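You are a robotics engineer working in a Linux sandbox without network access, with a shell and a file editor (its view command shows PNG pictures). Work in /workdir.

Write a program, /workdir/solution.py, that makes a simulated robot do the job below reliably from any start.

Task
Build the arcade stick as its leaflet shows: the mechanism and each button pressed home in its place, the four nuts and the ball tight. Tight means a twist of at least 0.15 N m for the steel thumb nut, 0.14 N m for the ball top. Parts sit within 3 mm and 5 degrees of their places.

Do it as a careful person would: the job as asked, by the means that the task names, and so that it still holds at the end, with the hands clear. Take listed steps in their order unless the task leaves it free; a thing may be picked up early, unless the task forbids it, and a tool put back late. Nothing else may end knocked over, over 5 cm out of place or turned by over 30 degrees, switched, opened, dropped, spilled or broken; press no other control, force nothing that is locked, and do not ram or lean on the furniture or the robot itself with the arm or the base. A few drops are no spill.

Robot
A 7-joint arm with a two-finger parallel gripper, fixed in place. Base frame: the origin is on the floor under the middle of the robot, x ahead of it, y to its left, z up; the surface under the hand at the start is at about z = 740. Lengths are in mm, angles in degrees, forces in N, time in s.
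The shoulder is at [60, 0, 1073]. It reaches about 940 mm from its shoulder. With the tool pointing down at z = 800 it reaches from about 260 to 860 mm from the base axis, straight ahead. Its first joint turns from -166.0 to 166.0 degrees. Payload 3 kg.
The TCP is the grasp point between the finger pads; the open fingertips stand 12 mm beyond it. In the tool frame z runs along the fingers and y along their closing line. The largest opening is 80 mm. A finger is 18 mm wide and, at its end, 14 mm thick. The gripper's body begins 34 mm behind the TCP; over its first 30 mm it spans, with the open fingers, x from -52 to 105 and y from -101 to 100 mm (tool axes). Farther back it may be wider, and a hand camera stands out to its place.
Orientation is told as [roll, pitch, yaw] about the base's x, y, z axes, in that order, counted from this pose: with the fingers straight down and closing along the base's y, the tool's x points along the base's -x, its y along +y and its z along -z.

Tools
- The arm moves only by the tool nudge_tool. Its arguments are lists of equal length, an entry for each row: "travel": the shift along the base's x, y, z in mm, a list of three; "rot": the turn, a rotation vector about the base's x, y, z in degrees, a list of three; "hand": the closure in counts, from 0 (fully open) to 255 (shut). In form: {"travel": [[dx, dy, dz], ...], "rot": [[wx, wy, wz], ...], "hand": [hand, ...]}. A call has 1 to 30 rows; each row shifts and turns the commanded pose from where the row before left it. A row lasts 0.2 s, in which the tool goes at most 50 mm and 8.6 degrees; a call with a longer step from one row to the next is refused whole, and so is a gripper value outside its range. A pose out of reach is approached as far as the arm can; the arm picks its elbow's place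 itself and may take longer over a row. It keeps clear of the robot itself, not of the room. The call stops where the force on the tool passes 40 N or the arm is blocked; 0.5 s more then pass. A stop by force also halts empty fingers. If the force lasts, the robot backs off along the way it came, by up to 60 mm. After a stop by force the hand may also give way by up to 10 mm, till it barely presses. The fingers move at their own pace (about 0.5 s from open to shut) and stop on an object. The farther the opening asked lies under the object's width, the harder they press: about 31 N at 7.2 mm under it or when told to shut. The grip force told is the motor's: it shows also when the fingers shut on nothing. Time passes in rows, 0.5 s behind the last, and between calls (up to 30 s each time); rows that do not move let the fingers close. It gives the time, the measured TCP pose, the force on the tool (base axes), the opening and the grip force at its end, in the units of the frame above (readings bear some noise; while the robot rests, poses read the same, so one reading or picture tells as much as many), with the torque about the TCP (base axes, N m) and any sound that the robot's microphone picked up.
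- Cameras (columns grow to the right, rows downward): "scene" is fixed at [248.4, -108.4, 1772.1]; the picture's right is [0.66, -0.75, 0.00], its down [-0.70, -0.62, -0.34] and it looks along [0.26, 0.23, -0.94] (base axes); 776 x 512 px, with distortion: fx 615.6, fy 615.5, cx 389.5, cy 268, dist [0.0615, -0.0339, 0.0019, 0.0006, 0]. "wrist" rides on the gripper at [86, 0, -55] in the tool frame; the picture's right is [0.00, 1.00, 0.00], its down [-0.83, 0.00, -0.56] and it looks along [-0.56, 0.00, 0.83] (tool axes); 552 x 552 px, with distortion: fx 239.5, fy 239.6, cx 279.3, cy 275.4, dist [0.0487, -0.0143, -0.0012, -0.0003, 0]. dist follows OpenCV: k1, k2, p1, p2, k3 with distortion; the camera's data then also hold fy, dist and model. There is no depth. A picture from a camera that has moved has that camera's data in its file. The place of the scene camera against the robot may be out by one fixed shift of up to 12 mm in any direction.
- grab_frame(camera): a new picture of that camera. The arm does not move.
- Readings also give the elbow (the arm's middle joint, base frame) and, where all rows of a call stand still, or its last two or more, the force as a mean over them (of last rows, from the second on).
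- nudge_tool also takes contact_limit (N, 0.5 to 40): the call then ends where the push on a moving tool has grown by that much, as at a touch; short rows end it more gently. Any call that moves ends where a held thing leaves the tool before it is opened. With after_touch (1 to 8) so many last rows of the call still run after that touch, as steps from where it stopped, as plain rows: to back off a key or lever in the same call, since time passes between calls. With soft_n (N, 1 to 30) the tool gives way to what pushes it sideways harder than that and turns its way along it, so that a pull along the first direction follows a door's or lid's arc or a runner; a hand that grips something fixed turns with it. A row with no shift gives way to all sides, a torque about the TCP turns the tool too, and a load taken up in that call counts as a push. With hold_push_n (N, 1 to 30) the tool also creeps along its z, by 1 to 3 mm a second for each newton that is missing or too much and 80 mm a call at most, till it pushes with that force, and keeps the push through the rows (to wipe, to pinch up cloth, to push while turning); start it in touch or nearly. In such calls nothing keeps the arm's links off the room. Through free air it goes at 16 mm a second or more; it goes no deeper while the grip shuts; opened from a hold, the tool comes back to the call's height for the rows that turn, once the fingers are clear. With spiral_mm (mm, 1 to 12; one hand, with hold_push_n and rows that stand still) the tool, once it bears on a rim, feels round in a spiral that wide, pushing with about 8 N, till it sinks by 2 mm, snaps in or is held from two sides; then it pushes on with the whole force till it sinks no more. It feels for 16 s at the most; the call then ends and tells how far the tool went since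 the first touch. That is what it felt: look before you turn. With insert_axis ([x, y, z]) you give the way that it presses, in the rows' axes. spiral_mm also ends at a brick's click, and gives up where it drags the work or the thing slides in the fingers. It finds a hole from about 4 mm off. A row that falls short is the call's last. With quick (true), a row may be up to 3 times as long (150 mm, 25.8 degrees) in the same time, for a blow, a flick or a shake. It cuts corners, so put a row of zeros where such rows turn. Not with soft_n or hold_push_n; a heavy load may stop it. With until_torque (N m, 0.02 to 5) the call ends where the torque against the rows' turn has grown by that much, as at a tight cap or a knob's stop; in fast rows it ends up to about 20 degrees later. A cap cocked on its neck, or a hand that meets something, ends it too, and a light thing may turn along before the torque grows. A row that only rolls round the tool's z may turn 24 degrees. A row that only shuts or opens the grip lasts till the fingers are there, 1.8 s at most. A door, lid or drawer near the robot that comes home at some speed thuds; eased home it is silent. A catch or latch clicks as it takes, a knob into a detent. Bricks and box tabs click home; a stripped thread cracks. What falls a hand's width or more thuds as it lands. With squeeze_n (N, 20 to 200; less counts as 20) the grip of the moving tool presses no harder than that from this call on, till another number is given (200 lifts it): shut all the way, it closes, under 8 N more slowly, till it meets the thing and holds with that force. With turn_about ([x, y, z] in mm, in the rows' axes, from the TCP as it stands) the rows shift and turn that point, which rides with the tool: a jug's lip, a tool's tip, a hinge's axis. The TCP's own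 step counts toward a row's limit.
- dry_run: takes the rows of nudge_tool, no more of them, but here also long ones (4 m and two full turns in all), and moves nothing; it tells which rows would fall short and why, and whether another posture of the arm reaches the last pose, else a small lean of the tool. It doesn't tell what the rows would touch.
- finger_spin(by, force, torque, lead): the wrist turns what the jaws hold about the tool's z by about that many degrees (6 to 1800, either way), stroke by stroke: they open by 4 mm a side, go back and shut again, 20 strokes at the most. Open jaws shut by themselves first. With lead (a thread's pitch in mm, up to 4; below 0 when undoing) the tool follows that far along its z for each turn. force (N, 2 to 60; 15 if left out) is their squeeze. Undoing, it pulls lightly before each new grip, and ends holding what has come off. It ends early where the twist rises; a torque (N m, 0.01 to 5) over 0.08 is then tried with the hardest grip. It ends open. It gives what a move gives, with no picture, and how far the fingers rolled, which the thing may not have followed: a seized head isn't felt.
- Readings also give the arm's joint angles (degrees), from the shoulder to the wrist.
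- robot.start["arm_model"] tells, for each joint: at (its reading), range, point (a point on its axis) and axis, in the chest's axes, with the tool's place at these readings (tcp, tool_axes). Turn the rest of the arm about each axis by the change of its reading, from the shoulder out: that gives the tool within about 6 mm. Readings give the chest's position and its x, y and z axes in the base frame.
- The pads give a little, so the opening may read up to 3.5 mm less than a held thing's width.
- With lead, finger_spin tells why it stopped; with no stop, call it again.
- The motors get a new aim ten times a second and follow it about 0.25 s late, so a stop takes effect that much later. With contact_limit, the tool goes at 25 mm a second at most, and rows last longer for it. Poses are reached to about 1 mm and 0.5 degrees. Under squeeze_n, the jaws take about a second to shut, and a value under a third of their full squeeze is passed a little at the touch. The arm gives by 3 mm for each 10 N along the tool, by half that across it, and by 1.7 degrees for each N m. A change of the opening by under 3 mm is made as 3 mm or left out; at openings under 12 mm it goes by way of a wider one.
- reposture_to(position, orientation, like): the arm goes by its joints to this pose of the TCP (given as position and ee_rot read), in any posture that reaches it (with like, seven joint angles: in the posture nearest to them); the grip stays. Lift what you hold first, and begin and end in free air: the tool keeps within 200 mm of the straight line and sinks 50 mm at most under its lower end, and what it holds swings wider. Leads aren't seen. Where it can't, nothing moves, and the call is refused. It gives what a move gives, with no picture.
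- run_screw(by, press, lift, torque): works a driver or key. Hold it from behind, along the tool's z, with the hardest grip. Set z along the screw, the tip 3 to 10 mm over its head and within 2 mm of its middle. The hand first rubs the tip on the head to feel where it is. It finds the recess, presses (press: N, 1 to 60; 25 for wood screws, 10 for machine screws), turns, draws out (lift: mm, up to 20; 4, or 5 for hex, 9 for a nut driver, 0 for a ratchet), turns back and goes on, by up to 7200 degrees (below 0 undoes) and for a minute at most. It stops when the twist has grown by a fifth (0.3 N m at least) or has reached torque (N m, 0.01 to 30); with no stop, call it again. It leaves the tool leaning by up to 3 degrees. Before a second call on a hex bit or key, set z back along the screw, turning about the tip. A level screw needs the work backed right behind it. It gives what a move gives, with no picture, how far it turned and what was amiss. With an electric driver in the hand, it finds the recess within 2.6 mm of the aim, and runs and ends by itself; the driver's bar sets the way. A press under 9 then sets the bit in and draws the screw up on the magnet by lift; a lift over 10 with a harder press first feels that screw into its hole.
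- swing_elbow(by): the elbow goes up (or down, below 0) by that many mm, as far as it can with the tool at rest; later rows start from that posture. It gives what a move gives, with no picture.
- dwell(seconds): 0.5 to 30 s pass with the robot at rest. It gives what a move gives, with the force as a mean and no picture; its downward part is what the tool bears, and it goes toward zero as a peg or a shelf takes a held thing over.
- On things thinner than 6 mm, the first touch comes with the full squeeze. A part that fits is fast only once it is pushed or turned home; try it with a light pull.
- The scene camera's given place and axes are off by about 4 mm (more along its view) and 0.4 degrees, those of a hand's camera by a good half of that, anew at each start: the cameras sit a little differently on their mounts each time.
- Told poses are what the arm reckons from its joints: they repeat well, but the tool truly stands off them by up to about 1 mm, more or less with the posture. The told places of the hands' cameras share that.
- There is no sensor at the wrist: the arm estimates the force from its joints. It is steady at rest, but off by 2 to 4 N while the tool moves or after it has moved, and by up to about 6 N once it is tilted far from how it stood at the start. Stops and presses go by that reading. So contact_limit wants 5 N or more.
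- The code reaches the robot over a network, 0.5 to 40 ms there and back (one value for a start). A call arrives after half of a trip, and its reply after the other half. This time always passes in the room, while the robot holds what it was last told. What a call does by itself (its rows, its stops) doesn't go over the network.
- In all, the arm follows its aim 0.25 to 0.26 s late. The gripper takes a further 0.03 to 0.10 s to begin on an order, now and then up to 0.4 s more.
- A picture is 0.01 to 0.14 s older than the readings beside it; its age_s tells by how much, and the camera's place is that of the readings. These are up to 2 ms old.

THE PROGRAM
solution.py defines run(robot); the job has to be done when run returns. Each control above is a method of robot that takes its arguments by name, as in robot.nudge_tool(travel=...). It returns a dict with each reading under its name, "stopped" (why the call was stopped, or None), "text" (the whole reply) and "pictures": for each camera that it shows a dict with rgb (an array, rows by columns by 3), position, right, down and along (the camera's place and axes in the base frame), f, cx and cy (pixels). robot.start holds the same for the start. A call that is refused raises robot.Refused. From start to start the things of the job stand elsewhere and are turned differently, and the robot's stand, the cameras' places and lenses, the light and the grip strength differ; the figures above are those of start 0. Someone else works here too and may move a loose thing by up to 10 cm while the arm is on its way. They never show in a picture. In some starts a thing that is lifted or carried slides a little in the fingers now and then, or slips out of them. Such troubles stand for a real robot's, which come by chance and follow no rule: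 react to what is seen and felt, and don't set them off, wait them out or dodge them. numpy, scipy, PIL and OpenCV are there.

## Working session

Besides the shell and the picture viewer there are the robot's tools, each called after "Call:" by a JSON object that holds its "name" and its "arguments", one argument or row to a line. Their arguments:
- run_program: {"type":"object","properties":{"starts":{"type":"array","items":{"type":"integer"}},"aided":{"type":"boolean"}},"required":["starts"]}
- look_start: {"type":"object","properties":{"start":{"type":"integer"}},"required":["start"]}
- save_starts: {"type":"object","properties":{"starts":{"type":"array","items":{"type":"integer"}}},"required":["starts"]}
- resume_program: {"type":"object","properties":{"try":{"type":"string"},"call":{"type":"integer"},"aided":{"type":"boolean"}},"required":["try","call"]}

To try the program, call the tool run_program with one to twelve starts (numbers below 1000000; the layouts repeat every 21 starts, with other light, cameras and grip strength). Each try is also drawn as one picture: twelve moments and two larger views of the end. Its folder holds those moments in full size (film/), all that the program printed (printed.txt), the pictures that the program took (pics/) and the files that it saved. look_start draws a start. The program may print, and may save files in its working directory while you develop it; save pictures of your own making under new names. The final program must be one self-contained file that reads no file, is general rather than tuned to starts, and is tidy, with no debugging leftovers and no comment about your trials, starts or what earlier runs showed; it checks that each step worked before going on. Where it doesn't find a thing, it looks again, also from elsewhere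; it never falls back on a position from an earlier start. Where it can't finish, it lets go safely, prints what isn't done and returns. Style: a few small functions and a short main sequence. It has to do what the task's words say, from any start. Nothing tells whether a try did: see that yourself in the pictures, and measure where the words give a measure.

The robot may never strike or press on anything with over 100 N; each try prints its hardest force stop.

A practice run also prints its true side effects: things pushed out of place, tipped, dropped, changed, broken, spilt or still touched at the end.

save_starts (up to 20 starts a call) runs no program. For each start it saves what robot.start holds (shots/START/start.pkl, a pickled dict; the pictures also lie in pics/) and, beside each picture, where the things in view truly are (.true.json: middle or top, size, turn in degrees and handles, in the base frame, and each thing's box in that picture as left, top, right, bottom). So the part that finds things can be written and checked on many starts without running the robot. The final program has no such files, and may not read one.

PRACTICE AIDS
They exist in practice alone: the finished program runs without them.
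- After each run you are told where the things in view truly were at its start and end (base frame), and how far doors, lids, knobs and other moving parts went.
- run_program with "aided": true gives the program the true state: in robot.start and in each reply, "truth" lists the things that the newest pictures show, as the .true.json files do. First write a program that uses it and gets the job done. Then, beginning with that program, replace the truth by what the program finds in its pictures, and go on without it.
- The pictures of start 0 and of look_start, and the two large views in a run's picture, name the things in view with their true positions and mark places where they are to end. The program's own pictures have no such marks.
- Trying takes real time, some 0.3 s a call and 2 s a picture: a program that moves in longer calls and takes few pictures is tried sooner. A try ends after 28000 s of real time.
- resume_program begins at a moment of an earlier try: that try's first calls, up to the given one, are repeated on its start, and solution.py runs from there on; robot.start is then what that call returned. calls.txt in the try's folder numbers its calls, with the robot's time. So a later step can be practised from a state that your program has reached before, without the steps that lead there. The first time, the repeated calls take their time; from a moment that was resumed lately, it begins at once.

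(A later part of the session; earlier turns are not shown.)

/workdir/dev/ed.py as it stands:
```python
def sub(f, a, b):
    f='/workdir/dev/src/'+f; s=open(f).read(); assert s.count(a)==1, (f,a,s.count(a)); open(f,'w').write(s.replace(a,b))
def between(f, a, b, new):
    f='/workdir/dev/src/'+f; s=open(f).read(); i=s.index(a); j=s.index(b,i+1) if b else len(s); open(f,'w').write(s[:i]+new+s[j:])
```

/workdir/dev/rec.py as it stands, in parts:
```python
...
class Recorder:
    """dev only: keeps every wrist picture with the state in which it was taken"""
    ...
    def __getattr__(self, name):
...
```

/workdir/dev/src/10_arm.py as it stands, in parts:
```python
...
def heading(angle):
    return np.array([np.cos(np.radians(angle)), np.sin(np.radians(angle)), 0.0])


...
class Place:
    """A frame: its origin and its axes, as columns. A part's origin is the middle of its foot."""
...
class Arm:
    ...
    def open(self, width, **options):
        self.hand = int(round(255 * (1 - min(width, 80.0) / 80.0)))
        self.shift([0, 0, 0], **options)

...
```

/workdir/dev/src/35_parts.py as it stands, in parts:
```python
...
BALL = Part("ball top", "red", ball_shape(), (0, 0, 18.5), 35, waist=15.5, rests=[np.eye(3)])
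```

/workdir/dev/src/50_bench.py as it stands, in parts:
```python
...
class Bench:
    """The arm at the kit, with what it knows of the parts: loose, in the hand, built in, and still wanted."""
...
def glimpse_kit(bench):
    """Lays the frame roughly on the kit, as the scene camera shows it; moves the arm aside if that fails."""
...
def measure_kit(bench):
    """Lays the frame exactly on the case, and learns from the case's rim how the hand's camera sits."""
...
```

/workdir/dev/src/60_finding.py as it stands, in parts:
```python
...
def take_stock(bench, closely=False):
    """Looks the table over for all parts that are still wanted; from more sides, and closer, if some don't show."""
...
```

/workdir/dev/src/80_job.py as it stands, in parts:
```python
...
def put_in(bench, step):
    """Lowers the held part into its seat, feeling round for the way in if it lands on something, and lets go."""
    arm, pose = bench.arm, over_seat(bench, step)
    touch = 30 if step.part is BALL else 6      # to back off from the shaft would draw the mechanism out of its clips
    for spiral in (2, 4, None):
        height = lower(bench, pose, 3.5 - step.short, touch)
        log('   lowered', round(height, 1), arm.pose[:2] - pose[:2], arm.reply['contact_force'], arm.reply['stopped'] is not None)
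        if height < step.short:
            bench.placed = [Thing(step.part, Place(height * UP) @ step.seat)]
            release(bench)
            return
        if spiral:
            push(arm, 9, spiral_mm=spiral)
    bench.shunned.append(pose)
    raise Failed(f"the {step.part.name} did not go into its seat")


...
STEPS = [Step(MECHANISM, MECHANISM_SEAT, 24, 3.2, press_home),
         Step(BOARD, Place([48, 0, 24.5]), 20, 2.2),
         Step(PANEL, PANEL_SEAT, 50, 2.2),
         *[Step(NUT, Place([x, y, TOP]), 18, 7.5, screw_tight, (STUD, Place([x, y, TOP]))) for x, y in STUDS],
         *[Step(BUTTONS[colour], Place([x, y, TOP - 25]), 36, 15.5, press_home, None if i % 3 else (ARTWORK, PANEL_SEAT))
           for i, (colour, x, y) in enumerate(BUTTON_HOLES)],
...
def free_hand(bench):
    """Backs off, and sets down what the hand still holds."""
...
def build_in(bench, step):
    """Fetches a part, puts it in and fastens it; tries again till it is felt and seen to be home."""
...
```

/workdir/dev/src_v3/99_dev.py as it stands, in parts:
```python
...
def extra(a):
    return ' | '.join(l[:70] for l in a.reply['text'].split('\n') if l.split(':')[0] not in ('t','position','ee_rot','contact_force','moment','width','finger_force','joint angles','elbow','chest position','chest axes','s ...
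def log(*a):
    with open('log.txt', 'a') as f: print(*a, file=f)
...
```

```bash
cd /workdir; for s in 1 41 49 57; do sed -n '/^step 17/,$p' runs/042_start$s/log.txt | sed -n '/lowered/,$p' | cut -c1-150 | sed "s/^/$s /"; done; tail -32 runs/042_start41/calls.log | cut -c1-190
```

```text
1    lowered 4.2 [ 0.  -0.4] [-0.7, -0.6, 2.7] False
1    ~ nudge_tool ['heard: snap']
1    spin [-70.3  -4.2 115.3] fingers rolled: 1060.0 | strokes: 7 0.0
1    spin [-70.   -4.4 117.3] fingers rolled: 364.0 | strokes: 5 | stopped: the twist at the wrist rose to the torque asked for 0.1
1    wring 0.22 0.01 = 0.21 [-69.8  -4.  114.8]
1   at seat 0.93 [ 0.2 -0.2  1.8] 0.1 -0.1
1 DONE 1013 2210.6 snap
41    lowered 5.0 [-0.7  0.1] [-1.9, -0.3, 4.7] False
41    spin [-70.4  -4.5 115.2] fingers rolled: 1060.0 | strokes: 7 0.1
41    ~ finger_spin ['heard: pop']
41    spin [-70.8  -4.8 117.5] heard: pop | fingers rolled: 0.0 | strokes: 1 | stopped: it has come off its thread and is still held 18.5
41    ~ nudge_tool ['heard: snap']
41    wring 0.23 0.2 = 0.03 [-70.2  -4.3 115.2]
41    spin [-69.2  -5.  116.5] fingers rolled: 334.0 | strokes: 5 | stopped: the twist at the wrist rose to the torque asked for 0.1
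41    wring 0.11 -0.05 = 0.16 [-70.   -4.2 115.4]
41    spin [-69.9  -4.8 118.1] fingers rolled: 1.0 | strokes: 2 | stopped: the twist at the wrist rose to the torque asked for 0.1
41    wring 0.28 0.03 = 0.25 [-69.9  -4.  115.4]
41   at seat 0.94 [ 0.4 -0.9  1.5] 0.1 0.1
41 DONE 1102 2416.9 snap
49    lowered 4.3 [ 0.3 -0. ] [-0.1, -1.5, 1.4] False
49    ~ finger_spin ['heard: pop']
49    spin [-69.   -3.9 116.4] heard: pop | fingers rolled: 456.0 | strokes: 4 | stopped: it has come off its thread and is still held 17.8
49    ~ nudge_tool ['heard: snap']
49    wring 0.08 0.05 = 0.03 [-69.7  -4.1 115.3]
49    spin [-69.3  -3.9 114.2] fingers rolled: 902.0 | strokes: 7 | stopped: the twist at the wrist rose to the torque asked for 0.1
49    wring 0.32 0.11 = 0.21 [-70.2  -4.2 115.5]
49   at seat 0.96 [ 0.4 -0.6  1.7] 0.1 0.0
49 DONE 962 2103.1 snap
57    lowered 3.9 [-0.1  0. ] [1.2, 0.9, 1.7] False
57    ~ finger_spin ['heard: pop']
57    spin [-70.1  -4.5 117.8] heard: pop | fingers rolled: 285.0 | strokes: 3 | stopped: it has come off its thread and is still held 17.6
57    ~ nudge_tool ['heard: snap']
57    wring 0.21 0.2 = 0.01 [-70.2  -4.1 115.2]
57    spin [-70.1  -3.9 117.1] fingers rolled: 950.0 | strokes: 6 0.1
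57    wring 0.22 0.22 = 0.0 [-70.3  -4.1 114.8]
57    spin [-70.   -3.9 117.6] fingers rolled: 136.0 | strokes: 3 | stopped: the twist at the wrist rose to the torque asked for 0.0
57    wring 0.59 0.26 = 0.33 [-69.8  -3.7 115.6]
57   at seat 0.93 [0.2 0.  1.7] 0.2 -0.0
57 DONE 984 2166.9 snap
1071 2326.1 nudge 1  [-70.3  -4.6 115.2] [0.1, 0.0, 124.5] w 33.1 F [-1.1 -4.2  1.6] M [0.08, -0.02, 0.2] 
1072 2331.4 nudge 24  [-70.2  -4.3 115.2] [0.0, 0.1, 100.5] w 33.1 F [-0.7 -0.6  0.8] M [-0.02, -0.19, 0.23] 
1073 2332.1 nudge 1  [-70.2  -4.3 115.2] [0.0, 0.1, 100.5] w 33.1 F [-0.4 -0.4  0.8] M [-0.02, -0.19, 0.23] 
1074 2333.1 nudge 1 {'squeeze_n': 200} [-70.2  -4.3 115.2] [0.0, 0.1, 100.5] w 47.2 F [-0.1 -0.4  0.7] M [-0.01, -0.2, 0.2] 
1075 2333.8 nudge 1  [-70.1  -3.7 117.7] [0.0, 0.1, 100.5] w 47.2 F [-1.1  0.4  0.5] M [-0.08, -0.07, 0.11] 
1076 2369.2 finge 0 {'by': 1800, 'force': 15, 'torque': 0.15, 'lead': 1.0} [-69.2  -5.  116.5] [0.0, 0.0, 110.1] w 50.4 F [-1.3  1.3  0.1] M [-0.26, -0.06, 0.06] the twist at the wrist rose 
1077 2370.4 nudge 1 {'squeeze_n': 200} [-69.2  -5.1 116.5] [0.0, 0.0, 110.1] w 47.3 F [-1.3  1.3  0.1] M [-0.25, -0.05, 0.06] 
1078 2371.1 nudge 1  [-69.7  -4.1 115.4] [0.0, 0.0, 110.1] w 47.3 F [-1.8  1.2  0. ] M [-0.35, -0.23, 0.01] 
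1079 2372.2 nudge 1 {'squeeze_n': 20} [-70.   -4.6 115.3] [0.0, 0.0, 110.1] w 33.5 F [-1.9  0.6 -0.1] M [-0.34, -0.2, -0.03] 
1080 2372.9 nudge 1  [-70.   -4.6 115.3] [0.0, 0.0, 110.1] w 33.3 F [-1.8  0.8 -0.2] M [-0.34, -0.19, -0.03] 
1081 2378.2 nudge 24  [-70.1  -4.1 115.4] [0.0, 0.0, 86.1] w 32.9 F [-0.3  1.   0.5] M [-0.32, -0.14, 0.11] 
1082 2379.0 nudge 1  [-70.1  -4.1 115.4] [0.0, 0.0, 86.1] w 32.9 F [-0.4  0.9  0.5] M [-0.33, -0.16, 0.09] 
1083 2379.9 nudge 1 {'squeeze_n': 200} [-70.   -4.2 115.4] [0.0, 0.0, 86.1] w 47.0 F [-0.4  0.6  0.5] M [-0.31, -0.16, -0.05] 
1084 2380.6 nudge 1  [-70.3  -4.3 117.4] [0.0, 0.0, 86.1] w 47.0 F [-0.4  1.2  0.7] M [-0.39, -0.13, -0.09] 
1085 2381.3 nudge 1  [-69.2  -3.8 118.8] [0.0, 0.0, 86.1] w 47.0 F [-0.6  0.8  0. ] M [-0.41, -0.22, -0.05] 
1086 2382.0 nudge 1  [-70.4  -4.3 117.3] [0.0, 0.0, 86.1] w 47.0 F [-1.   1.1  0.2] M [-0.48, -0.17, -0.02] 
1087 2382.7 nudge 1  [-70.2  -4.4 118.7] [0.0, 0.0, 86.1] w 47.0 F [-0.8  1.1  0.2] M [-0.45, -0.15, -0.03] 
1088 2394.7 finge 0 {'by': 1800, 'force': 15, 'torque': 0.15, 'lead': 1.0} [-69.9  -4.8 118.1] [0.1, 0.1, 83.8] w 51.8 F [-1.1  1.2 -0.9] M [-0.18, -0.24, 0.11] the twist at the wrist rose t
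1089 2395.7 nudge 1 {'squeeze_n': 200} [-69.9  -4.8 118.1] [0.1, 0.1, 83.8] w 46.8 F [-1.1  1.2 -1. ] M [-0.19, -0.25, 0.11] 
1090 2396.4 nudge 1  [-70.2  -3.6 115.2] [0.0, 0.0, 83.8] w 46.8 F [-1.4 -0.1  0. ] M [-0.07, -0.29, -0.01] 
1091 2397.1 nudge 1  [-70.2  -3.7 115.1] [0.0, 0.1, 83.8] w 46.8 F [-1.3 -0.2 -0.2] M [-0.06, -0.28, 0.0] 
1092 2398.4 nudge 1 {'squeeze_n': 20} [-70.4  -4.  115.2] [0.0, 0.1, 83.8] w 32.6 F [-1.3 -0.3 -0.2] M [-0.04, -0.25, 0.0] 
1093 2399.1 nudge 1  [-70.4  -4.  115.2] [0.0, 0.1, 83.8] w 32.6 F [-1.1 -0.3 -0.2] M [-0.04, -0.24, 0.0] 
1094 2404.4 nudge 24  [-69.8  -3.9 115.4] [0.0, -0.1, 60.3] w 33.1 F [-0.3  1.6 -0.6] M [-0.24, 0.0, 0.28] 
1095 2405.2 nudge 1  [-69.8  -3.9 115.4] [0.0, -0.1, 60.2] w 33.1 F [-0.3  1.4 -0.6] M [-0.24, 0.0, 0.23] 
1096 2406.1 nudge 1 {'squeeze_n': 200} [-69.9  -4.  115.4] [0.0, -0.1, 59.7] w 47.2 F [-0.6  1.4 -0.8] M [-0.2, -0.01, 0.03] 
1097 2408.0 nudge 7  [-70.   -3.9 151.3] [0.0, -0.1, 59.7] w 47.2 F [-1.6  0.1  0.5] M [-0.14, -0.25, 0.09] 
1098 2409.2 nudge 3  [-69.9  -4.2 207. ] [0.0, -0.1, 59.7] w 47.2 F [-2.1 -0.7  0.6] M [-0.11, -0.09, 0.04] 
1099 2411.8 repos 0  [-69.6  -3.9 206.9] [-0.2, 0.1, -25.6] w 47.2 F [-1.1 -0.   1.2] M [-0.1, -0.13, 0.09] 
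1101 2416.9 repos 0  [-70.2  -4.2 207. ] [0.2, 0.1, 154.3] w 47.2 F [-1.4  1.4  0.5] M [-0.22, -0.17, 0.01] 
1103 2417.7 nudge 1 {'squeeze_n': 200} [-70.2  -4.2 207. ] [0.2, 0.1, 154.3] w 53.3 F [-1.4  1.4  0.5] M [-0.21, -0.16, 0.01] 
1104 2419.6 nudge 7 {'contact_limit': 15} [-70.1  -4.4 232.2] [0.2, 0.1, 154.2] w 53.3 F [-0.4  0.6  0.8] M [-0.28, -0.1, -0.04] 
```

```bash
cd /workdir; cat > /tmp/e.py <<'E'
exec(open('/workdir/dev/ed.py').read())
sub('80_job.py','''    touch = 30 if step.part is BALL else 6      # to back off from the shaft would draw the mechanism out of its clips
    for spiral in (2, 4, None):
''','''    # The ball must be well on its thread, and to back off from there would draw the mechanism out of its clips.
    touch, margin = (30, 1.7) if step.part is BALL else (6, 0)
    for spiral, short in ((2, step.short - margin), (4, step.short), (None, step.short)):
''')
sub('80_job.py','''        if height < step.short:
            bench.placed''','''        if height < short:
            bench.placed''')
E
python3 /tmp/e.py; cat > dev/drop.py <<'E'


class Dropper(Recorder):
    """dev only: lets the held part go at some row of the first carry after a lift"""
    def __init__(self, robot):
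        super().__init__(robot); self.quota, self.chance, self.seen = 0, 1.0, None
        self.rng = np.random.default_rng(int(abs(sum(robot.start['position'])) * 10) + SEED)
    def nudge_tool(self, **k):
        call, b = Recorder.__getattr__(self, 'nudge_tool'), self.bench
        if b.held and self.quota and len(k) == 3 and len(k['travel']) >= 4 and self.seen is not b.taken_at:
            self.seen = b.taken_at
            if self.rng.random() < self.chance:
                self.quota -= 1; n = len(k['travel']); row = int(self.rng.integers(1, min(n, 9)))
                hand = int(255 * (1 - min(80, b.arm.width + 25) / 80)); m = min(n, row + 3)
                call(travel=k['travel'][:m], rot=k['rot'][:m], hand=[255] * row + [hand] * (m - row))
                r = dict(call(travel=[[0, 0, 0]], rot=[[0, 0, 0]], hand=[255])); r['stopped'] = 'the held thing left the tool (forced)'
                log('   FORCED DROP row', row, 'of', n); return r
        return call(**k)
def run(robot):
    import time, traceback
    robot = Dropper(robot); bench = robot.bench = Bench(robot); k = -1
    try:
        robot.tag = 'kit'; glimpse_kit(bench); measure_kit(bench)
        log('kit', bench.arm.origin, round(bench.arm.angle, 2), np.round(bench.mount, 2).tolist())
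        robot.tag = 'survey'; take_stock(bench)
        for k, robot.quota, robot.chance in PLAN:
            step = STEPS[k]
            if step.part is BALL:
                off = 1.3 * heading(robot.rng.uniform(0, 360)); log('ball offset', off); step = step._replace(seat=Place(off) @ step.seat)
            log('step', k, step.part.name, 'call', robot.n, 't', bench.arm.reply['t'], 'wall', time.strftime('%H:%M:%S'), 'cpu', round(time.process_time())); robot.tag = f'{k}'
            try: build_in(bench, step)
            except Failed as e:
                log('FAILED step', k, e); print('FAILED', k, e)
                if k < 3: break
                with suppress(Failed): free_hand(bench)
                bench.placed, bench.astray = [], []
        log('DONE', robot.n, bench.arm.reply['t'], bench.arm.clip)
    except Exception as e:
        log('FAILED', traceback.format_exc(), bench.arm.pose, extra(bench.arm)); print('FAILED', k, e)
def print(*a, file=None, _p=print):
    if file or str(a[0]).startswith('FAILED'): _p(*a, file=file)
SEED = 1
PLAN = [(0, 1, 0.6), (1, 1, 1), (2, 1, 1), (3, 1, 1), (7, 1, 1), (13, 1, 1), (15, 1, 1), (16, 1, 1), (17, 0, 1)]
E
dev/build.sh dev/rec.py dev/drop.py
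```

```text
(no output)
```

Call:
{"name": "run_program", "arguments": {
  "starts": [16,12,1,2,5,7,8,9,13,14,15,20],
  "aided": true
}}

```text
start 16: the program ran to its end; ended at 446 s after 214 calls; force stops 0; side effects: none; picture: runs/043_start16/film.png
truly, at the start (base frame, mm): encoder board middle [28.0, 601.0, 769.0], turned -45.0 degrees; control panel middle [176.0, 696.0, 777.0], turned -45.0 degrees; shaft sleeve middle [754.0, 201.0, 746.0], turned 45.0 degrees; dust washer middle [474.0, 191.0, 764.0], turned -45.0 degrees; joystick mechanism middle [121.0, 434.0, 764.0], turned 34.0 degrees; ball top middle [413.0, 269.0, 767.0], turned -72.0 degrees; steel thumb nut middle [203.0, 433.0, 756.0], turned 95.0 degrees; steel thumb nut middle [242.0, 380.0, 756.0], turned -45.0 degrees; steel thumb nut middle [281.0, 341.0, 756.0], turned -45.0 degrees; steel thumb nut middle [321.0, 301.0, 756.0], turned -45.0 degrees; arcade button middle [588.0, 228.0, 770.0], turned -45.0 degrees; arcade button middle [633.0, 378.0, 768.0], turned -100.0 degrees; arcade button middle [680.0, 230.0, 770.0], turned -45.0 degrees; arcade button middle [542.0, 274.0, 770.0], turned -45.0 degrees; arcade button middle [589.0, 320.0, 770.0], turned -45.0 degrees; arcade button middle [460.0, 103.0, 768.0], turned -168.0 degrees
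truly, at the end (base frame, mm): encoder board middle [161.0, 540.0, 757.0], turned -45.0 degrees; control panel middle [176.0, 697.0, 777.0], turned -45.0 degrees; dust washer middle [474.0, 191.0, 764.0], turned -45.0 degrees; joystick mechanism middle [312.0, 510.0, 801.0], turned 135.0 degrees; ball top middle [413.0, 269.0, 767.0], turned -72.0 degrees; steel thumb nut middle [203.0, 433.0, 756.0], turned 95.0 degrees; steel thumb nut middle [242.0, 380.0, 756.0], turned -45.0 degrees; steel thumb nut middle [281.0, 341.0, 756.0], turned -45.0 degrees; steel thumb nut middle [321.0, 301.0, 756.0], turned -45.0 degrees; arcade button middle [588.0, 228.0, 770.0], turned -45.0 degrees; arcade button middle [460.0, 103.0, 768.0], turned -168.0 degrees; start button middle [552.0, 198.0, 763.0], turned 63.0 degrees; plywood housing middle [364.0, 463.0, 782.0], turned -45.0 degrees; arcade stick kit board middle [343.0, 442.0, 757.0], turned -45.0 degrees; arcade stick leaflet middle [564.0, 638.0, 873.0], turned -45.0 degrees
FAILED 1 the encoder board could not be built in

start 12: the program ran to its end; ended at 557 s after 262 calls; force stops 1, the hardest at 40 N; side effects: none; picture: runs/043_start12/film.png
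truly, at the start (base frame, mm): encoder board middle [64.0, 636.0, 769.0], turned -45.0 degrees; control panel middle [211.0, 732.0, 777.0], turned -45.0 degrees; shaft sleeve middle [206.0, 419.0, 771.0], turned 168.0 degrees; dust washer middle [509.0, 226.0, 764.0], turned -45.0 degrees; joystick mechanism middle [156.0, 475.0, 775.0], turned -60.0 degrees; ball top middle [528.0, 96.0, 767.0], turned 9.0 degrees; steel thumb nut middle [238.0, 455.0, 756.0], turned -45.0 degrees; steel thumb nut middle [308.0, 426.0, 756.0], turned 35.0 degrees; steel thumb nut middle [317.0, 376.0, 756.0], turned -45.0 degrees; steel thumb nut middle [398.0, 334.0, 756.0], turned 93.0 degrees; arcade button middle [623.0, 264.0, 770.0], turned -45.0 degrees; arcade button middle [639.0, 405.0, 768.0], turned 141.0 degrees; arcade button middle [715.0, 265.0, 770.0], turned -45.0 degrees; arcade button middle [578.0, 309.0, 770.0], turned -45.0 degrees; arcade button middle [548.0, 261.0, 768.0], turned -27.0 degrees; arcade button middle [783.0, 304.0, 768.0], turned -100.0 degrees
truly, at the end (base frame, mm): encoder board middle [433.0, 465.0, 770.0], turned -45.0 degrees; control panel middle [291.0, 628.0, 805.0], turned -44.0 degrees; shaft sleeve middle [206.0, 419.0, 771.0], turned 168.0 degrees; dust washer middle [509.0, 226.0, 764.0], turned -45.0 degrees; joystick mechanism middle [347.0, 545.0, 801.0], turned 135.0 degrees; ball top middle [528.0, 96.0, 767.0], turned 9.0 degrees; steel thumb nut middle [238.0, 455.0, 756.0], turned -45.0 degrees; steel thumb nut middle [308.0, 426.0, 756.0], turned 35.0 degrees; steel thumb nut middle [317.0, 376.0, 756.0], turned -45.0 degrees; steel thumb nut middle [398.0, 334.0, 756.0], turned 93.0 degrees; arcade button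 middle [623.0, 264.0, 770.0], turned -45.0 degrees; arcade button middle [639.0, 405.0, 768.0], turned 141.0 degrees; arcade button middle [715.0, 265.0, 770.0], turned -45.0 degrees; arcade button middle [578.0, 309.0, 770.0], turned -45.0 degrees; arcade button middle [548.0, 261.0, 768.0], turned -27.0 degrees; arcade button middle [783.0, 304.0, 768.0], turned -100.0 degrees
FAILED 2 the control panel could not be built in

start 1: the program ran to its end; ended at 1954 s after 869 calls; force stops 0; side effects: none; picture: runs/043_start1/film.png
truly, at the start (base frame, mm): encoder board middle [-7.0, 707.0, 769.0], turned -45.0 degrees; control panel middle [141.0, 803.0, 777.0], turned -45.0 degrees; shaft sleeve middle [427.0, 361.0, 771.0], turned -174.0 degrees; dust washer middle [438.0, 297.0, 764.0], turned -45.0 degrees; joystick mechanism middle [76.0, 601.0, 775.0], turned 44.0 degrees; ball top middle [385.0, 275.0, 767.0], turned -48.0 degrees; steel thumb nut middle [197.0, 536.0, 756.0], turned 90.0 degrees; steel thumb nut middle [206.0, 486.0, 756.0], turned -45.0 degrees; steel thumb nut middle [266.0, 471.0, 756.0], turned 24.0 degrees; steel thumb nut middle [286.0, 407.0, 756.0], turned -45.0 degrees; arcade button middle [552.0, 334.0, 770.0], turned -45.0 degrees; arcade button middle [631.0, 458.0, 768.0], turned -102.0 degrees; arcade button middle [644.0, 336.0, 770.0], turned -45.0 degrees; arcade button middle [507.0, 380.0, 770.0], turned -45.0 degrees; arcade button middle [554.0, 426.0, 770.0], turned -45.0 degrees; arcade button middle [257.0, 360.0, 768.0], turned 53.0 degrees
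truly, at the end (base frame, mm): encoder board middle [363.0, 535.0, 770.0], turned 135.0 degrees; control panel middle [329.0, 570.0, 805.0], turned -45.0 degrees; shaft sleeve middle [278.0, 617.0, 815.0], turned -169.0 degrees; dust washer middle [278.0, 617.0, 808.0], turned 14.0 degrees; ball top middle [278.0, 617.0, 853.0], turned 150.0 degrees; steel thumb nut middle [197.0, 536.0, 756.0], turned 91.0 degrees; steel thumb nut middle [207.0, 487.0, 756.0], turned -45.0 degrees; steel thumb nut middle [266.0, 471.0, 756.0], turned 24.0 degrees; steel thumb nut middle [462.0, 537.0, 812.0], turned 120.0 degrees; arcade button middle [552.0, 335.0, 770.0], turned -45.0 degrees; arcade button middle [631.0, 458.0, 768.0], turned -102.0 degrees; arcade button middle [644.0, 336.0, 770.0], turned -45.0 degrees; arcade button middle [312.0, 545.0, 799.0], turned 15.0 degrees; arcade button middle [554.0, 427.0, 770.0], turned -45.0 degrees; arcade button middle [257.0, 360.0, 768.0], turned 53.0 degrees; start button middle [370.0, 611.0, 799.0], turned -10.0 degrees

start 2: the program ran to its end; ended at 398 s after 198 calls; force stops 0; side effects: none; picture: runs/043_start2/film.png
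truly, at the start (base frame, mm): encoder board middle [495.0, 555.0, 769.0], turned -90.0 degrees; control panel middle [667.0, 518.0, 777.0], turned -90.0 degrees; shaft sleeve middle [463.0, 285.0, 771.0], turned 90.0 degrees; dust washer middle [520.0, -50.0, 764.0], turned -90.0 degrees; joystick mechanism middle [477.0, 350.0, 775.0], turned -60.0 degrees; ball top middle [755.0, -187.0, 767.0], turned 24.0 degrees; steel thumb nut middle [506.0, 282.0, 756.0], turned 177.0 degrees; steel thumb nut middle [490.0, 248.0, 756.0], turned -90.0 degrees; steel thumb nut middle [490.0, 192.0, 756.0], turned -90.0 degrees; steel thumb nut middle [522.0, 121.0, 756.0], turned -83.0 degrees; arcade button middle [627.0, -104.0, 770.0], turned -90.0 degrees; arcade button middle [764.0, 8.0, 768.0], turned 135.0 degrees; arcade button middle [693.0, -168.0, 770.0], turned -90.0 degrees; arcade button middle [591.0, -32.0, 768.0], turned 66.0 degrees; arcade button middle [693.0, -40.0, 770.0], turned -90.0 degrees; arcade button middle [442.0, 184.0, 768.0], turned -103.0 degrees
truly, at the end (base frame, mm): encoder board middle [543.0, 421.0, 757.0], turned -99.0 degrees; control panel middle [667.0, 518.0, 777.0], turned -90.0 degrees; shaft sleeve middle [463.0, 285.0, 771.0], turned 90.0 degrees; dust washer middle [520.0, -50.0, 764.0], turned -90.0 degrees; joystick mechanism middle [631.0, 290.0, 801.0], turned 90.0 degrees; steel thumb nut middle [506.0, 282.0, 756.0], turned 177.0 degrees; steel thumb nut middle [490.0, 248.0, 756.0], turned -90.0 degrees; steel thumb nut middle [490.0, 192.0, 756.0], turned -90.0 degrees; steel thumb nut middle [522.0, 121.0, 756.0], turned -83.0 degrees; arcade button middle [627.0, -104.0, 770.0], turned -90.0 degrees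; arcade button middle [693.0, -168.0, 770.0], turned -90.0 degrees; arcade button middle [591.0, -32.0, 768.0], turned 65.0 degrees; arcade button middle [693.0, -40.0, 770.0], turned -90.0 degrees; arcade button middle [442.0, 184.0, 768.0], turned -103.0 degrees; start button middle [693.0, -104.0, 770.0], turned -90.0 degrees; start button middle [572.0, -134.0, 763.0], turned -128.0 degrees
FAILED 1 the encoder board could not be built in

start 5: the program ran to its end; ended at 2016 s after 871 calls; force stops 9, the hardest at 40 N; side effects: none; picture: runs/043_start5/film.png
truly, at the start (base frame, mm): encoder board middle [64.0, 636.0, 769.0], turned -45.0 degrees; control panel middle [211.0, 732.0, 777.0], turned -45.0 degrees; shaft sleeve middle [720.0, 177.0, 760.0], turned 62.0 degrees; dust washer middle [509.0, 226.0, 764.0], turned -45.0 degrees; joystick mechanism middle [159.0, 527.0, 775.0], turned -142.0 degrees; ball top middle [600.0, 83.0, 767.0], turned -82.0 degrees; steel thumb nut middle [238.0, 455.0, 756.0], turned -45.0 degrees; steel thumb nut middle [277.0, 416.0, 756.0], turned -45.0 degrees; steel thumb nut middle [317.0, 376.0, 756.0], turned -45.0 degrees; steel thumb nut middle [356.0, 337.0, 756.0], turned -45.0 degrees; arcade button middle [580.0, 233.0, 766.0], turned 119.0 degrees; arcade button middle [443.0, 629.0, 768.0], turned 143.0 degrees; arcade button middle [715.0, 265.0, 770.0], turned -45.0 degrees; arcade button middle [578.0, 309.0, 770.0], turned -45.0 degrees; arcade button middle [624.0, 356.0, 770.0], turned -45.0 degrees; arcade button middle [451.0, 313.0, 768.0], turned -169.0 degrees
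truly, at the end (base frame, mm): encoder board middle [433.0, 464.0, 770.0], turned -45.0 degrees; control panel middle [399.0, 498.0, 805.0], turned -45.0 degrees; shaft sleeve middle [854.0, 120.0, 747.0], turned -37.0 degrees; dust washer middle [346.0, 544.0, 808.0], turned -56.0 degrees; joystick mechanism middle [346.0, 544.0, 801.0], turned 135.0 degrees; ball top middle [346.0, 544.0, 853.0], turned -36.0 degrees; steel thumb nut middle [238.0, 455.0, 756.0], turned -45.0 degrees; steel thumb nut middle [277.0, 416.0, 756.0], turned -45.0 degrees; steel thumb nut middle [532.0, 467.0, 812.0], turned 116.0 degrees; steel thumb nut middle [380.0, 353.0, 756.0], turned -39.0 degrees; arcade button middle [580.0, 233.0, 766.0], turned 119.0 degrees; arcade button middle [443.0, 629.0, 768.0], turned 143.0 degrees; arcade button middle [715.0, 265.0, 770.0], turned -45.0 degrees; arcade button middle [382.0, 472.0, 799.0], turned -83.0 degrees; arcade button middle [625.0, 356.0, 770.0], turned -45.0 degrees; arcade button middle [451.0, 313.0, 768.0], turned -168.0 degrees
FAILED 15 the shaft sleeve could not be built in

start 7: the program ran to its end; ended at 1982 s after 884 calls; force stops 1, the hardest at 40 N; side effects: none; picture: runs/043_start7/film.png
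truly, at the start (base frame, mm): encoder board middle [64.0, 636.0, 769.0], turned -45.0 degrees; control panel middle [211.0, 732.0, 777.0], turned -45.0 degrees; shaft sleeve middle [475.0, 204.0, 771.0], turned 58.0 degrees; dust washer middle [509.0, 226.0, 764.0], turned -45.0 degrees; joystick mechanism middle [165.0, 501.0, 775.0], turned 120.0 degrees; ball top middle [725.0, 207.0, 767.0], turned -50.0 degrees; steel thumb nut middle [244.0, 483.0, 756.0], turned -131.0 degrees; steel thumb nut middle [277.0, 416.0, 756.0], turned -45.0 degrees; steel thumb nut middle [317.0, 376.0, 756.0], turned -45.0 degrees; steel thumb nut middle [371.0, 366.0, 756.0], turned 43.0 degrees; arcade button middle [589.0, 220.0, 768.0], turned 19.0 degrees; arcade button middle [586.0, 449.0, 768.0], turned -43.0 degrees; arcade button middle [715.0, 265.0, 770.0], turned -45.0 degrees; arcade button middle [578.0, 309.0, 770.0], turned -45.0 degrees; arcade button middle [624.0, 356.0, 770.0], turned -45.0 degrees; arcade button middle [589.0, 98.0, 768.0], turned 109.0 degrees
truly, at the end (base frame, mm): encoder board middle [433.0, 464.0, 770.0], turned -45.0 degrees; control panel middle [400.0, 498.0, 805.0], turned -45.0 degrees; shaft sleeve middle [347.0, 545.0, 815.0], turned 94.0 degrees; dust washer middle [347.0, 545.0, 808.0], turned -42.0 degrees; ball top middle [347.0, 545.0, 853.0], turned -30.0 degrees; steel thumb nut middle [244.0, 483.0, 756.0], turned -131.0 degrees; steel thumb nut middle [426.0, 412.0, 764.0], turned -32.0 degrees; steel thumb nut middle [371.0, 366.0, 756.0], turned 43.0 degrees; arcade button middle [589.0, 220.0, 768.0], turned 19.0 degrees; arcade button middle [382.0, 473.0, 799.0], turned -16.0 degrees; arcade button middle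 [589.0, 98.0, 768.0], turned 109.0 degrees; start button middle [441.0, 539.0, 799.0], turned 45.0 degrees; plywood housing middle [399.0, 498.0, 782.0], turned -45.0 degrees; arcade stick kit board middle [378.0, 477.0, 757.0], turned -45.0 degrees; arcade stick leaflet middle [587.0, 686.0, 873.0], turned -45.0 degrees

start 8: the program ran to its end; ended at 576 s after 269 calls; force stops 0; side effects: none; picture: runs/043_start8/film.png
truly, at the start (base frame, mm): encoder board middle [-7.0, 707.0, 769.0], turned -45.0 degrees; control panel middle [141.0, 803.0, 777.0], turned -45.0 degrees; shaft sleeve middle [350.0, 316.0, 771.0], turned -70.0 degrees; dust washer middle [438.0, 297.0, 764.0], turned -45.0 degrees; joystick mechanism middle [50.0, 581.0, 775.0], turned 172.0 degrees; ball top middle [460.0, 195.0, 767.0], turned 21.0 degrees; steel thumb nut middle [167.0, 526.0, 756.0], turned -45.0 degrees; steel thumb nut middle [206.0, 486.0, 756.0], turned -45.0 degrees; steel thumb nut middle [246.0, 447.0, 756.0], turned -45.0 degrees; steel thumb nut middle [322.0, 416.0, 756.0], turned -171.0 degrees; arcade button middle [523.0, 288.0, 768.0], turned -89.0 degrees; arcade button middle [668.0, 425.0, 768.0], turned 119.0 degrees; arcade button middle [644.0, 336.0, 770.0], turned -45.0 degrees; arcade button middle [486.0, 342.0, 768.0], turned -170.0 degrees; arcade button middle [554.0, 426.0, 770.0], turned -45.0 degrees; arcade button middle [401.0, 248.0, 768.0], turned -107.0 degrees
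truly, at the end (base frame, mm): encoder board middle [363.0, 535.0, 770.0], turned -45.0 degrees; control panel middle [187.0, 748.0, 787.0], turned -45.0 degrees; shaft sleeve middle [350.0, 316.0, 771.0], turned -70.0 degrees; dust washer middle [438.0, 297.0, 764.0], turned -45.0 degrees; joystick mechanism middle [276.0, 616.0, 801.0], turned 135.0 degrees; ball top middle [460.0, 195.0, 767.0], turned 21.0 degrees; steel thumb nut middle [167.0, 526.0, 756.0], turned -45.0 degrees; steel thumb nut middle [206.0, 486.0, 756.0], turned -45.0 degrees; steel thumb nut middle [246.0, 447.0, 756.0], turned -45.0 degrees; steel thumb nut middle [322.0, 416.0, 756.0], turned -171.0 degrees; arcade button middle [523.0, 288.0, 768.0], turned -89.0 degrees; arcade button middle [668.0, 425.0, 768.0], turned 119.0 degrees; arcade button middle [486.0, 342.0, 768.0], turned -170.0 degrees; arcade button middle [554.0, 426.0, 770.0], turned -45.0 degrees; arcade button middle [401.0, 248.0, 768.0], turned -107.0 degrees; start button middle [570.0, 259.0, 763.0], turned 36.0 degrees
FAILED 2 the control panel could not be built in

start 9: the program ran to its end; ended at 2702 s after 1409 calls; force stops 0; side effects: none; picture: runs/043_start9/film.png
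truly, at the start (base frame, mm): encoder board middle [28.0, 672.0, 769.0], turned -45.0 degrees; control panel middle [176.0, 767.0, 777.0], turned -45.0 degrees; shaft sleeve middle [594.0, 180.0, 771.0], turned 63.0 degrees; dust washer middle [474.0, 262.0, 764.0], turned -45.0 degrees; joystick mechanism middle [132.0, 612.0, 775.0], turned 40.0 degrees; ball top middle [484.0, 190.0, 767.0], turned 126.0 degrees; steel thumb nut middle [202.0, 532.0, 756.0], turned 35.0 degrees; steel thumb nut middle [274.0, 443.0, 756.0], turned -52.0 degrees; steel thumb nut middle [349.0, 363.0, 756.0], turned -49.0 degrees; steel thumb nut middle [332.0, 404.0, 756.0], turned 84.0 degrees; arcade button middle [588.0, 299.0, 770.0], turned -45.0 degrees; arcade button middle [395.0, 679.0, 768.0], turned 40.0 degrees; arcade button middle [680.0, 301.0, 770.0], turned -45.0 degrees; arcade button middle [537.0, 273.0, 768.0], turned -66.0 degrees; arcade button middle [589.0, 391.0, 770.0], turned -45.0 degrees; arcade button middle [477.0, 351.0, 768.0], turned 169.0 degrees
truly, at the end (base frame, mm): encoder board middle [398.0, 500.0, 770.0], turned -46.0 degrees; control panel middle [266.0, 658.0, 799.0], turned -44.0 degrees; shaft sleeve middle [594.0, 180.0, 771.0], turned 63.0 degrees; joystick mechanism middle [312.0, 581.0, 801.0], turned 135.0 degrees; ball top middle [484.0, 190.0, 767.0], turned 126.0 degrees; steel thumb nut middle [181.0, 520.0, 756.0], turned 12.0 degrees; steel thumb nut middle [274.0, 443.0, 756.0], turned -52.0 degrees; arcade button middle [588.0, 299.0, 770.0], turned -45.0 degrees; arcade button middle [395.0, 679.0, 768.0], turned 40.0 degrees; arcade button middle [680.0, 301.0, 770.0], turned -45.0 degrees; arcade button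 middle [537.0, 273.0, 768.0], turned -66.0 degrees; arcade button middle [589.0, 391.0, 770.0], turned -45.0 degrees; start button middle [634.0, 346.0, 770.0], turned -45.0 degrees; start button middle [633.0, 254.0, 770.0], turned -45.0 degrees; arcade stick kit board middle [343.0, 513.0, 757.0], turned -45.0 degrees; plywood housing middle [364.0, 534.0, 782.0], turned -45.0 degrees
FAILED 2 the control panel could not be built in

start 13: the program ran to its end; ended at 3959 s after 1856 calls; force stops 15, the hardest at 40 N; side effects: none; picture: runs/043_start13/film.png
truly, at the start (base frame, mm): encoder board middle [445.0, 505.0, 769.0], turned -90.0 degrees; control panel middle [617.0, 468.0, 777.0], turned -90.0 degrees; shaft sleeve middle [398.0, 230.0, 771.0], turned 138.0 degrees; dust washer middle [470.0, -100.0, 764.0], turned -90.0 degrees; joystick mechanism middle [401.0, 345.0, 775.0], turned -112.0 degrees; ball top middle [415.0, -206.0, 767.0], turned 106.0 degrees; steel thumb nut middle [440.0, 254.0, 756.0], turned -90.0 degrees; steel thumb nut middle [440.0, 217.0, 756.0], turned 124.0 degrees; steel thumb nut middle [463.0, 160.0, 756.0], turned 4.0 degrees; steel thumb nut middle [440.0, 86.0, 756.0], turned -90.0 degrees; arcade button middle [525.0, -189.0, 768.0], turned 177.0 degrees; arcade button middle [715.0, 21.0, 768.0], turned -43.0 degrees; arcade button middle [643.0, -218.0, 770.0], turned -90.0 degrees; arcade button middle [577.0, -90.0, 770.0], turned -90.0 degrees; arcade button middle [643.0, -90.0, 770.0], turned -90.0 degrees; arcade button middle [394.0, -126.0, 768.0], turned -22.0 degrees
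truly, at the end (base frame, mm): encoder board middle [584.0, 123.0, 770.0], turned 89.0 degrees; control panel middle [585.0, 171.0, 805.0], turned -90.0 degrees; shaft sleeve middle [580.0, 241.0, 816.0], turned -174.0 degrees; dust washer middle [476.0, -84.0, 761.0], turned -75.0 degrees; joystick mechanism middle [580.0, 241.0, 802.0], turned 90.0 degrees; ball top middle [580.0, 241.0, 859.0], turned 38.0 degrees; steel thumb nut middle [440.0, 254.0, 756.0], turned -90.0 degrees; steel thumb nut middle [440.0, 217.0, 756.0], turned 124.0 degrees; steel thumb nut middle [463.0, 160.0, 756.0], turned 4.0 degrees; steel thumb nut middle [655.0, 55.0, 812.0], turned 24.0 degrees; arcade button middle [525.0, -189.0, 768.0], turned 177.0 degrees; arcade button middle [715.0, 21.0, 768.0], turned -43.0 degrees; arcade button middle [643.0, -218.0, 770.0], turned -90.0 degrees; arcade button middle [555.0, 166.0, 799.0], turned -56.0 degrees; arcade button middle [643.0, -90.0, 770.0], turned -90.0 degrees; arcade button middle [394.0, -126.0, 768.0], turned -22.0 degrees
FAILED 16 the dust washer could not be built in
FAILED 17 the ball top could not be built in

start 14: the program ran to its end; ended at 550 s after 269 calls; force stops 0; side effects: none; picture: runs/043_start14/film.png
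truly, at the start (base frame, mm): encoder board middle [64.0, 707.0, 769.0], turned -45.0 degrees; control panel middle [211.0, 803.0, 777.0], turned -45.0 degrees; shaft sleeve middle [695.0, 226.0, 760.0], turned -141.0 degrees; dust washer middle [509.0, 297.0, 764.0], turned -45.0 degrees; joystick mechanism middle [183.0, 570.0, 775.0], turned -111.0 degrees; ball top middle [527.0, 183.0, 767.0], turned -20.0 degrees; steel thumb nut middle [238.0, 526.0, 756.0], turned -45.0 degrees; steel thumb nut middle [301.0, 508.0, 756.0], turned 74.0 degrees; steel thumb nut middle [333.0, 473.0, 756.0], turned 46.0 degrees; steel thumb nut middle [377.0, 415.0, 756.0], turned 46.0 degrees; arcade button middle [623.0, 334.0, 770.0], turned -45.0 degrees; arcade button middle [594.0, 552.0, 768.0], turned -89.0 degrees; arcade button middle [588.0, 289.0, 768.0], turned -122.0 degrees; arcade button middle [578.0, 380.0, 770.0], turned -45.0 degrees; arcade button middle [624.0, 426.0, 770.0], turned -45.0 degrees; arcade button middle [375.0, 332.0, 768.0], turned -1.0 degrees
truly, at the end (base frame, mm): encoder board middle [433.0, 535.0, 770.0], turned -45.0 degrees; control panel middle [302.0, 693.0, 799.0], turned -44.0 degrees; shaft sleeve middle [695.0, 226.0, 760.0], turned -141.0 degrees; dust washer middle [509.0, 297.0, 764.0], turned -45.0 degrees; joystick mechanism middle [347.0, 616.0, 801.0], turned 135.0 degrees; ball top middle [527.0, 183.0, 767.0], turned -20.0 degrees; steel thumb nut middle [238.0, 526.0, 756.0], turned -45.0 degrees; steel thumb nut middle [301.0, 508.0, 756.0], turned 74.0 degrees; steel thumb nut middle [333.0, 473.0, 756.0], turned 46.0 degrees; steel thumb nut middle [377.0, 415.0, 756.0], turned 46.0 degrees; arcade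 button middle [623.0, 334.0, 770.0], turned -45.0 degrees; arcade button middle [594.0, 552.0, 768.0], turned -89.0 degrees; arcade button middle [588.0, 289.0, 768.0], turned -122.0 degrees; arcade button middle [578.0, 380.0, 770.0], turned -45.0 degrees; arcade button middle [624.0, 426.0, 770.0], turned -45.0 degrees; arcade button middle [375.0, 332.0, 768.0], turned -1.0 degrees
FAILED 2 the control panel could not be built in

start 15: the program ran to its end; ended at 465 s after 228 calls; force stops 0; side effects: none; picture: runs/043_start15/film.png
truly, at the start (base frame, mm): encoder board middle [445.0, 555.0, 769.0], turned -90.0 degrees; control panel middle [617.0, 518.0, 777.0], turned -90.0 degrees; shaft sleeve middle [561.0, 54.0, 771.0], turned -29.0 degrees; dust washer middle [470.0, -50.0, 764.0], turned -90.0 degrees; joystick mechanism middle [447.0, 406.0, 775.0], turned -88.0 degrees; ball top middle [503.0, -216.0, 767.0], turned -16.0 degrees; steel thumb nut middle [475.0, 322.0, 756.0], turned -161.0 degrees; steel thumb nut middle [440.0, 248.0, 756.0], turned -90.0 degrees; steel thumb nut middle [440.0, 192.0, 756.0], turned -90.0 degrees; steel thumb nut middle [440.0, 136.0, 756.0], turned -90.0 degrees; arcade button middle [577.0, -104.0, 770.0], turned -90.0 degrees; arcade button middle [715.0, 224.0, 768.0], turned -39.0 degrees; arcade button middle [643.0, -168.0, 770.0], turned -90.0 degrees; arcade button middle [577.0, -40.0, 770.0], turned -90.0 degrees; arcade button middle [643.0, -40.0, 770.0], turned -90.0 degrees; arcade button middle [476.0, -138.0, 768.0], turned 41.0 degrees
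truly, at the end (base frame, mm): encoder board middle [585.0, 172.0, 770.0], turned 90.0 degrees; control panel middle [610.0, 454.0, 786.0], turned -90.0 degrees; shaft sleeve middle [561.0, 54.0, 771.0], turned -29.0 degrees; dust washer middle [470.0, -50.0, 764.0], turned -90.0 degrees; joystick mechanism middle [581.0, 290.0, 801.0], turned 90.0 degrees; ball top middle [503.0, -216.0, 767.0], turned -16.0 degrees; steel thumb nut middle [475.0, 322.0, 756.0], turned -161.0 degrees; steel thumb nut middle [440.0, 248.0, 756.0], turned -90.0 degrees; steel thumb nut middle [440.0, 192.0, 756.0], turned -90.0 degrees; steel thumb nut middle [440.0, 136.0, 756.0], turned -90.0 degrees; arcade button middle [577.0, -104.0, 770.0], turned -90.0 degrees; arcade button middle [715.0, 224.0, 768.0], turned -39.0 degrees; arcade button middle [643.0, -168.0, 770.0], turned -90.0 degrees; arcade button middle [577.0, -40.0, 770.0], turned -90.0 degrees; arcade button middle [643.0, -40.0, 770.0], turned -90.0 degrees; arcade button middle [476.0, -138.0, 768.0], turned 41.0 degrees
FAILED 2 the control panel could not be built in

start 20: the program ran to its end; ended at 1861 s after 788 calls; force stops 0; side effects: none; picture: runs/043_start20/film.png
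truly, at the start (base frame, mm): encoder board middle [28.0, 742.0, 769.0], turned -45.0 degrees; control panel middle [176.0, 838.0, 777.0], turned -45.0 degrees; shaft sleeve middle [735.0, 408.0, 771.0], turned 65.0 degrees; dust washer middle [474.0, 332.0, 764.0], turned -45.0 degrees; joystick mechanism middle [220.0, 472.0, 764.0], turned 49.0 degrees; ball top middle [404.0, 344.0, 767.0], turned 23.0 degrees; steel thumb nut middle [202.0, 561.0, 756.0], turned -45.0 degrees; steel thumb nut middle [242.0, 522.0, 756.0], turned -45.0 degrees; steel thumb nut middle [216.0, 598.0, 756.0], turned 124.0 degrees; steel thumb nut middle [321.0, 443.0, 756.0], turned -45.0 degrees; arcade button middle [602.0, 286.0, 768.0], turned 122.0 degrees; arcade button middle [678.0, 450.0, 768.0], turned 177.0 degrees; arcade button middle [680.0, 371.0, 770.0], turned -45.0 degrees; arcade button middle [502.0, 384.0, 766.0], turned -55.0 degrees; arcade button middle [589.0, 462.0, 770.0], turned -45.0 degrees; arcade button middle [547.0, 243.0, 768.0], turned 87.0 degrees
truly, at the end (base frame, mm): encoder board middle [398.0, 571.0, 770.0], turned -45.0 degrees; control panel middle [364.0, 605.0, 805.0], turned -45.0 degrees; shaft sleeve middle [311.0, 650.0, 815.0], turned 94.0 degrees; dust washer middle [311.0, 650.0, 808.0], turned 15.0 degrees; ball top middle [311.0, 651.0, 853.0], turned 38.0 degrees; steel thumb nut middle [202.0, 562.0, 756.0], turned -45.0 degrees; steel thumb nut middle [242.0, 522.0, 756.0], turned -45.0 degrees; steel thumb nut middle [216.0, 598.0, 756.0], turned 124.0 degrees; steel thumb nut middle [496.0, 573.0, 812.0], turned 106.0 degrees; arcade button middle [602.0, 286.0, 768.0], turned 122.0 degrees; arcade button middle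 [678.0, 451.0, 768.0], turned 177.0 degrees; arcade button middle [680.0, 371.0, 770.0], turned -45.0 degrees; arcade button middle [347.0, 579.0, 799.0], turned 70.0 degrees; arcade button middle [589.0, 462.0, 770.0], turned -45.0 degrees; arcade button middle [547.0, 243.0, 768.0], turned 87.0 degrees; start button middle [404.0, 646.0, 799.0], turned 2.0 degrees
```

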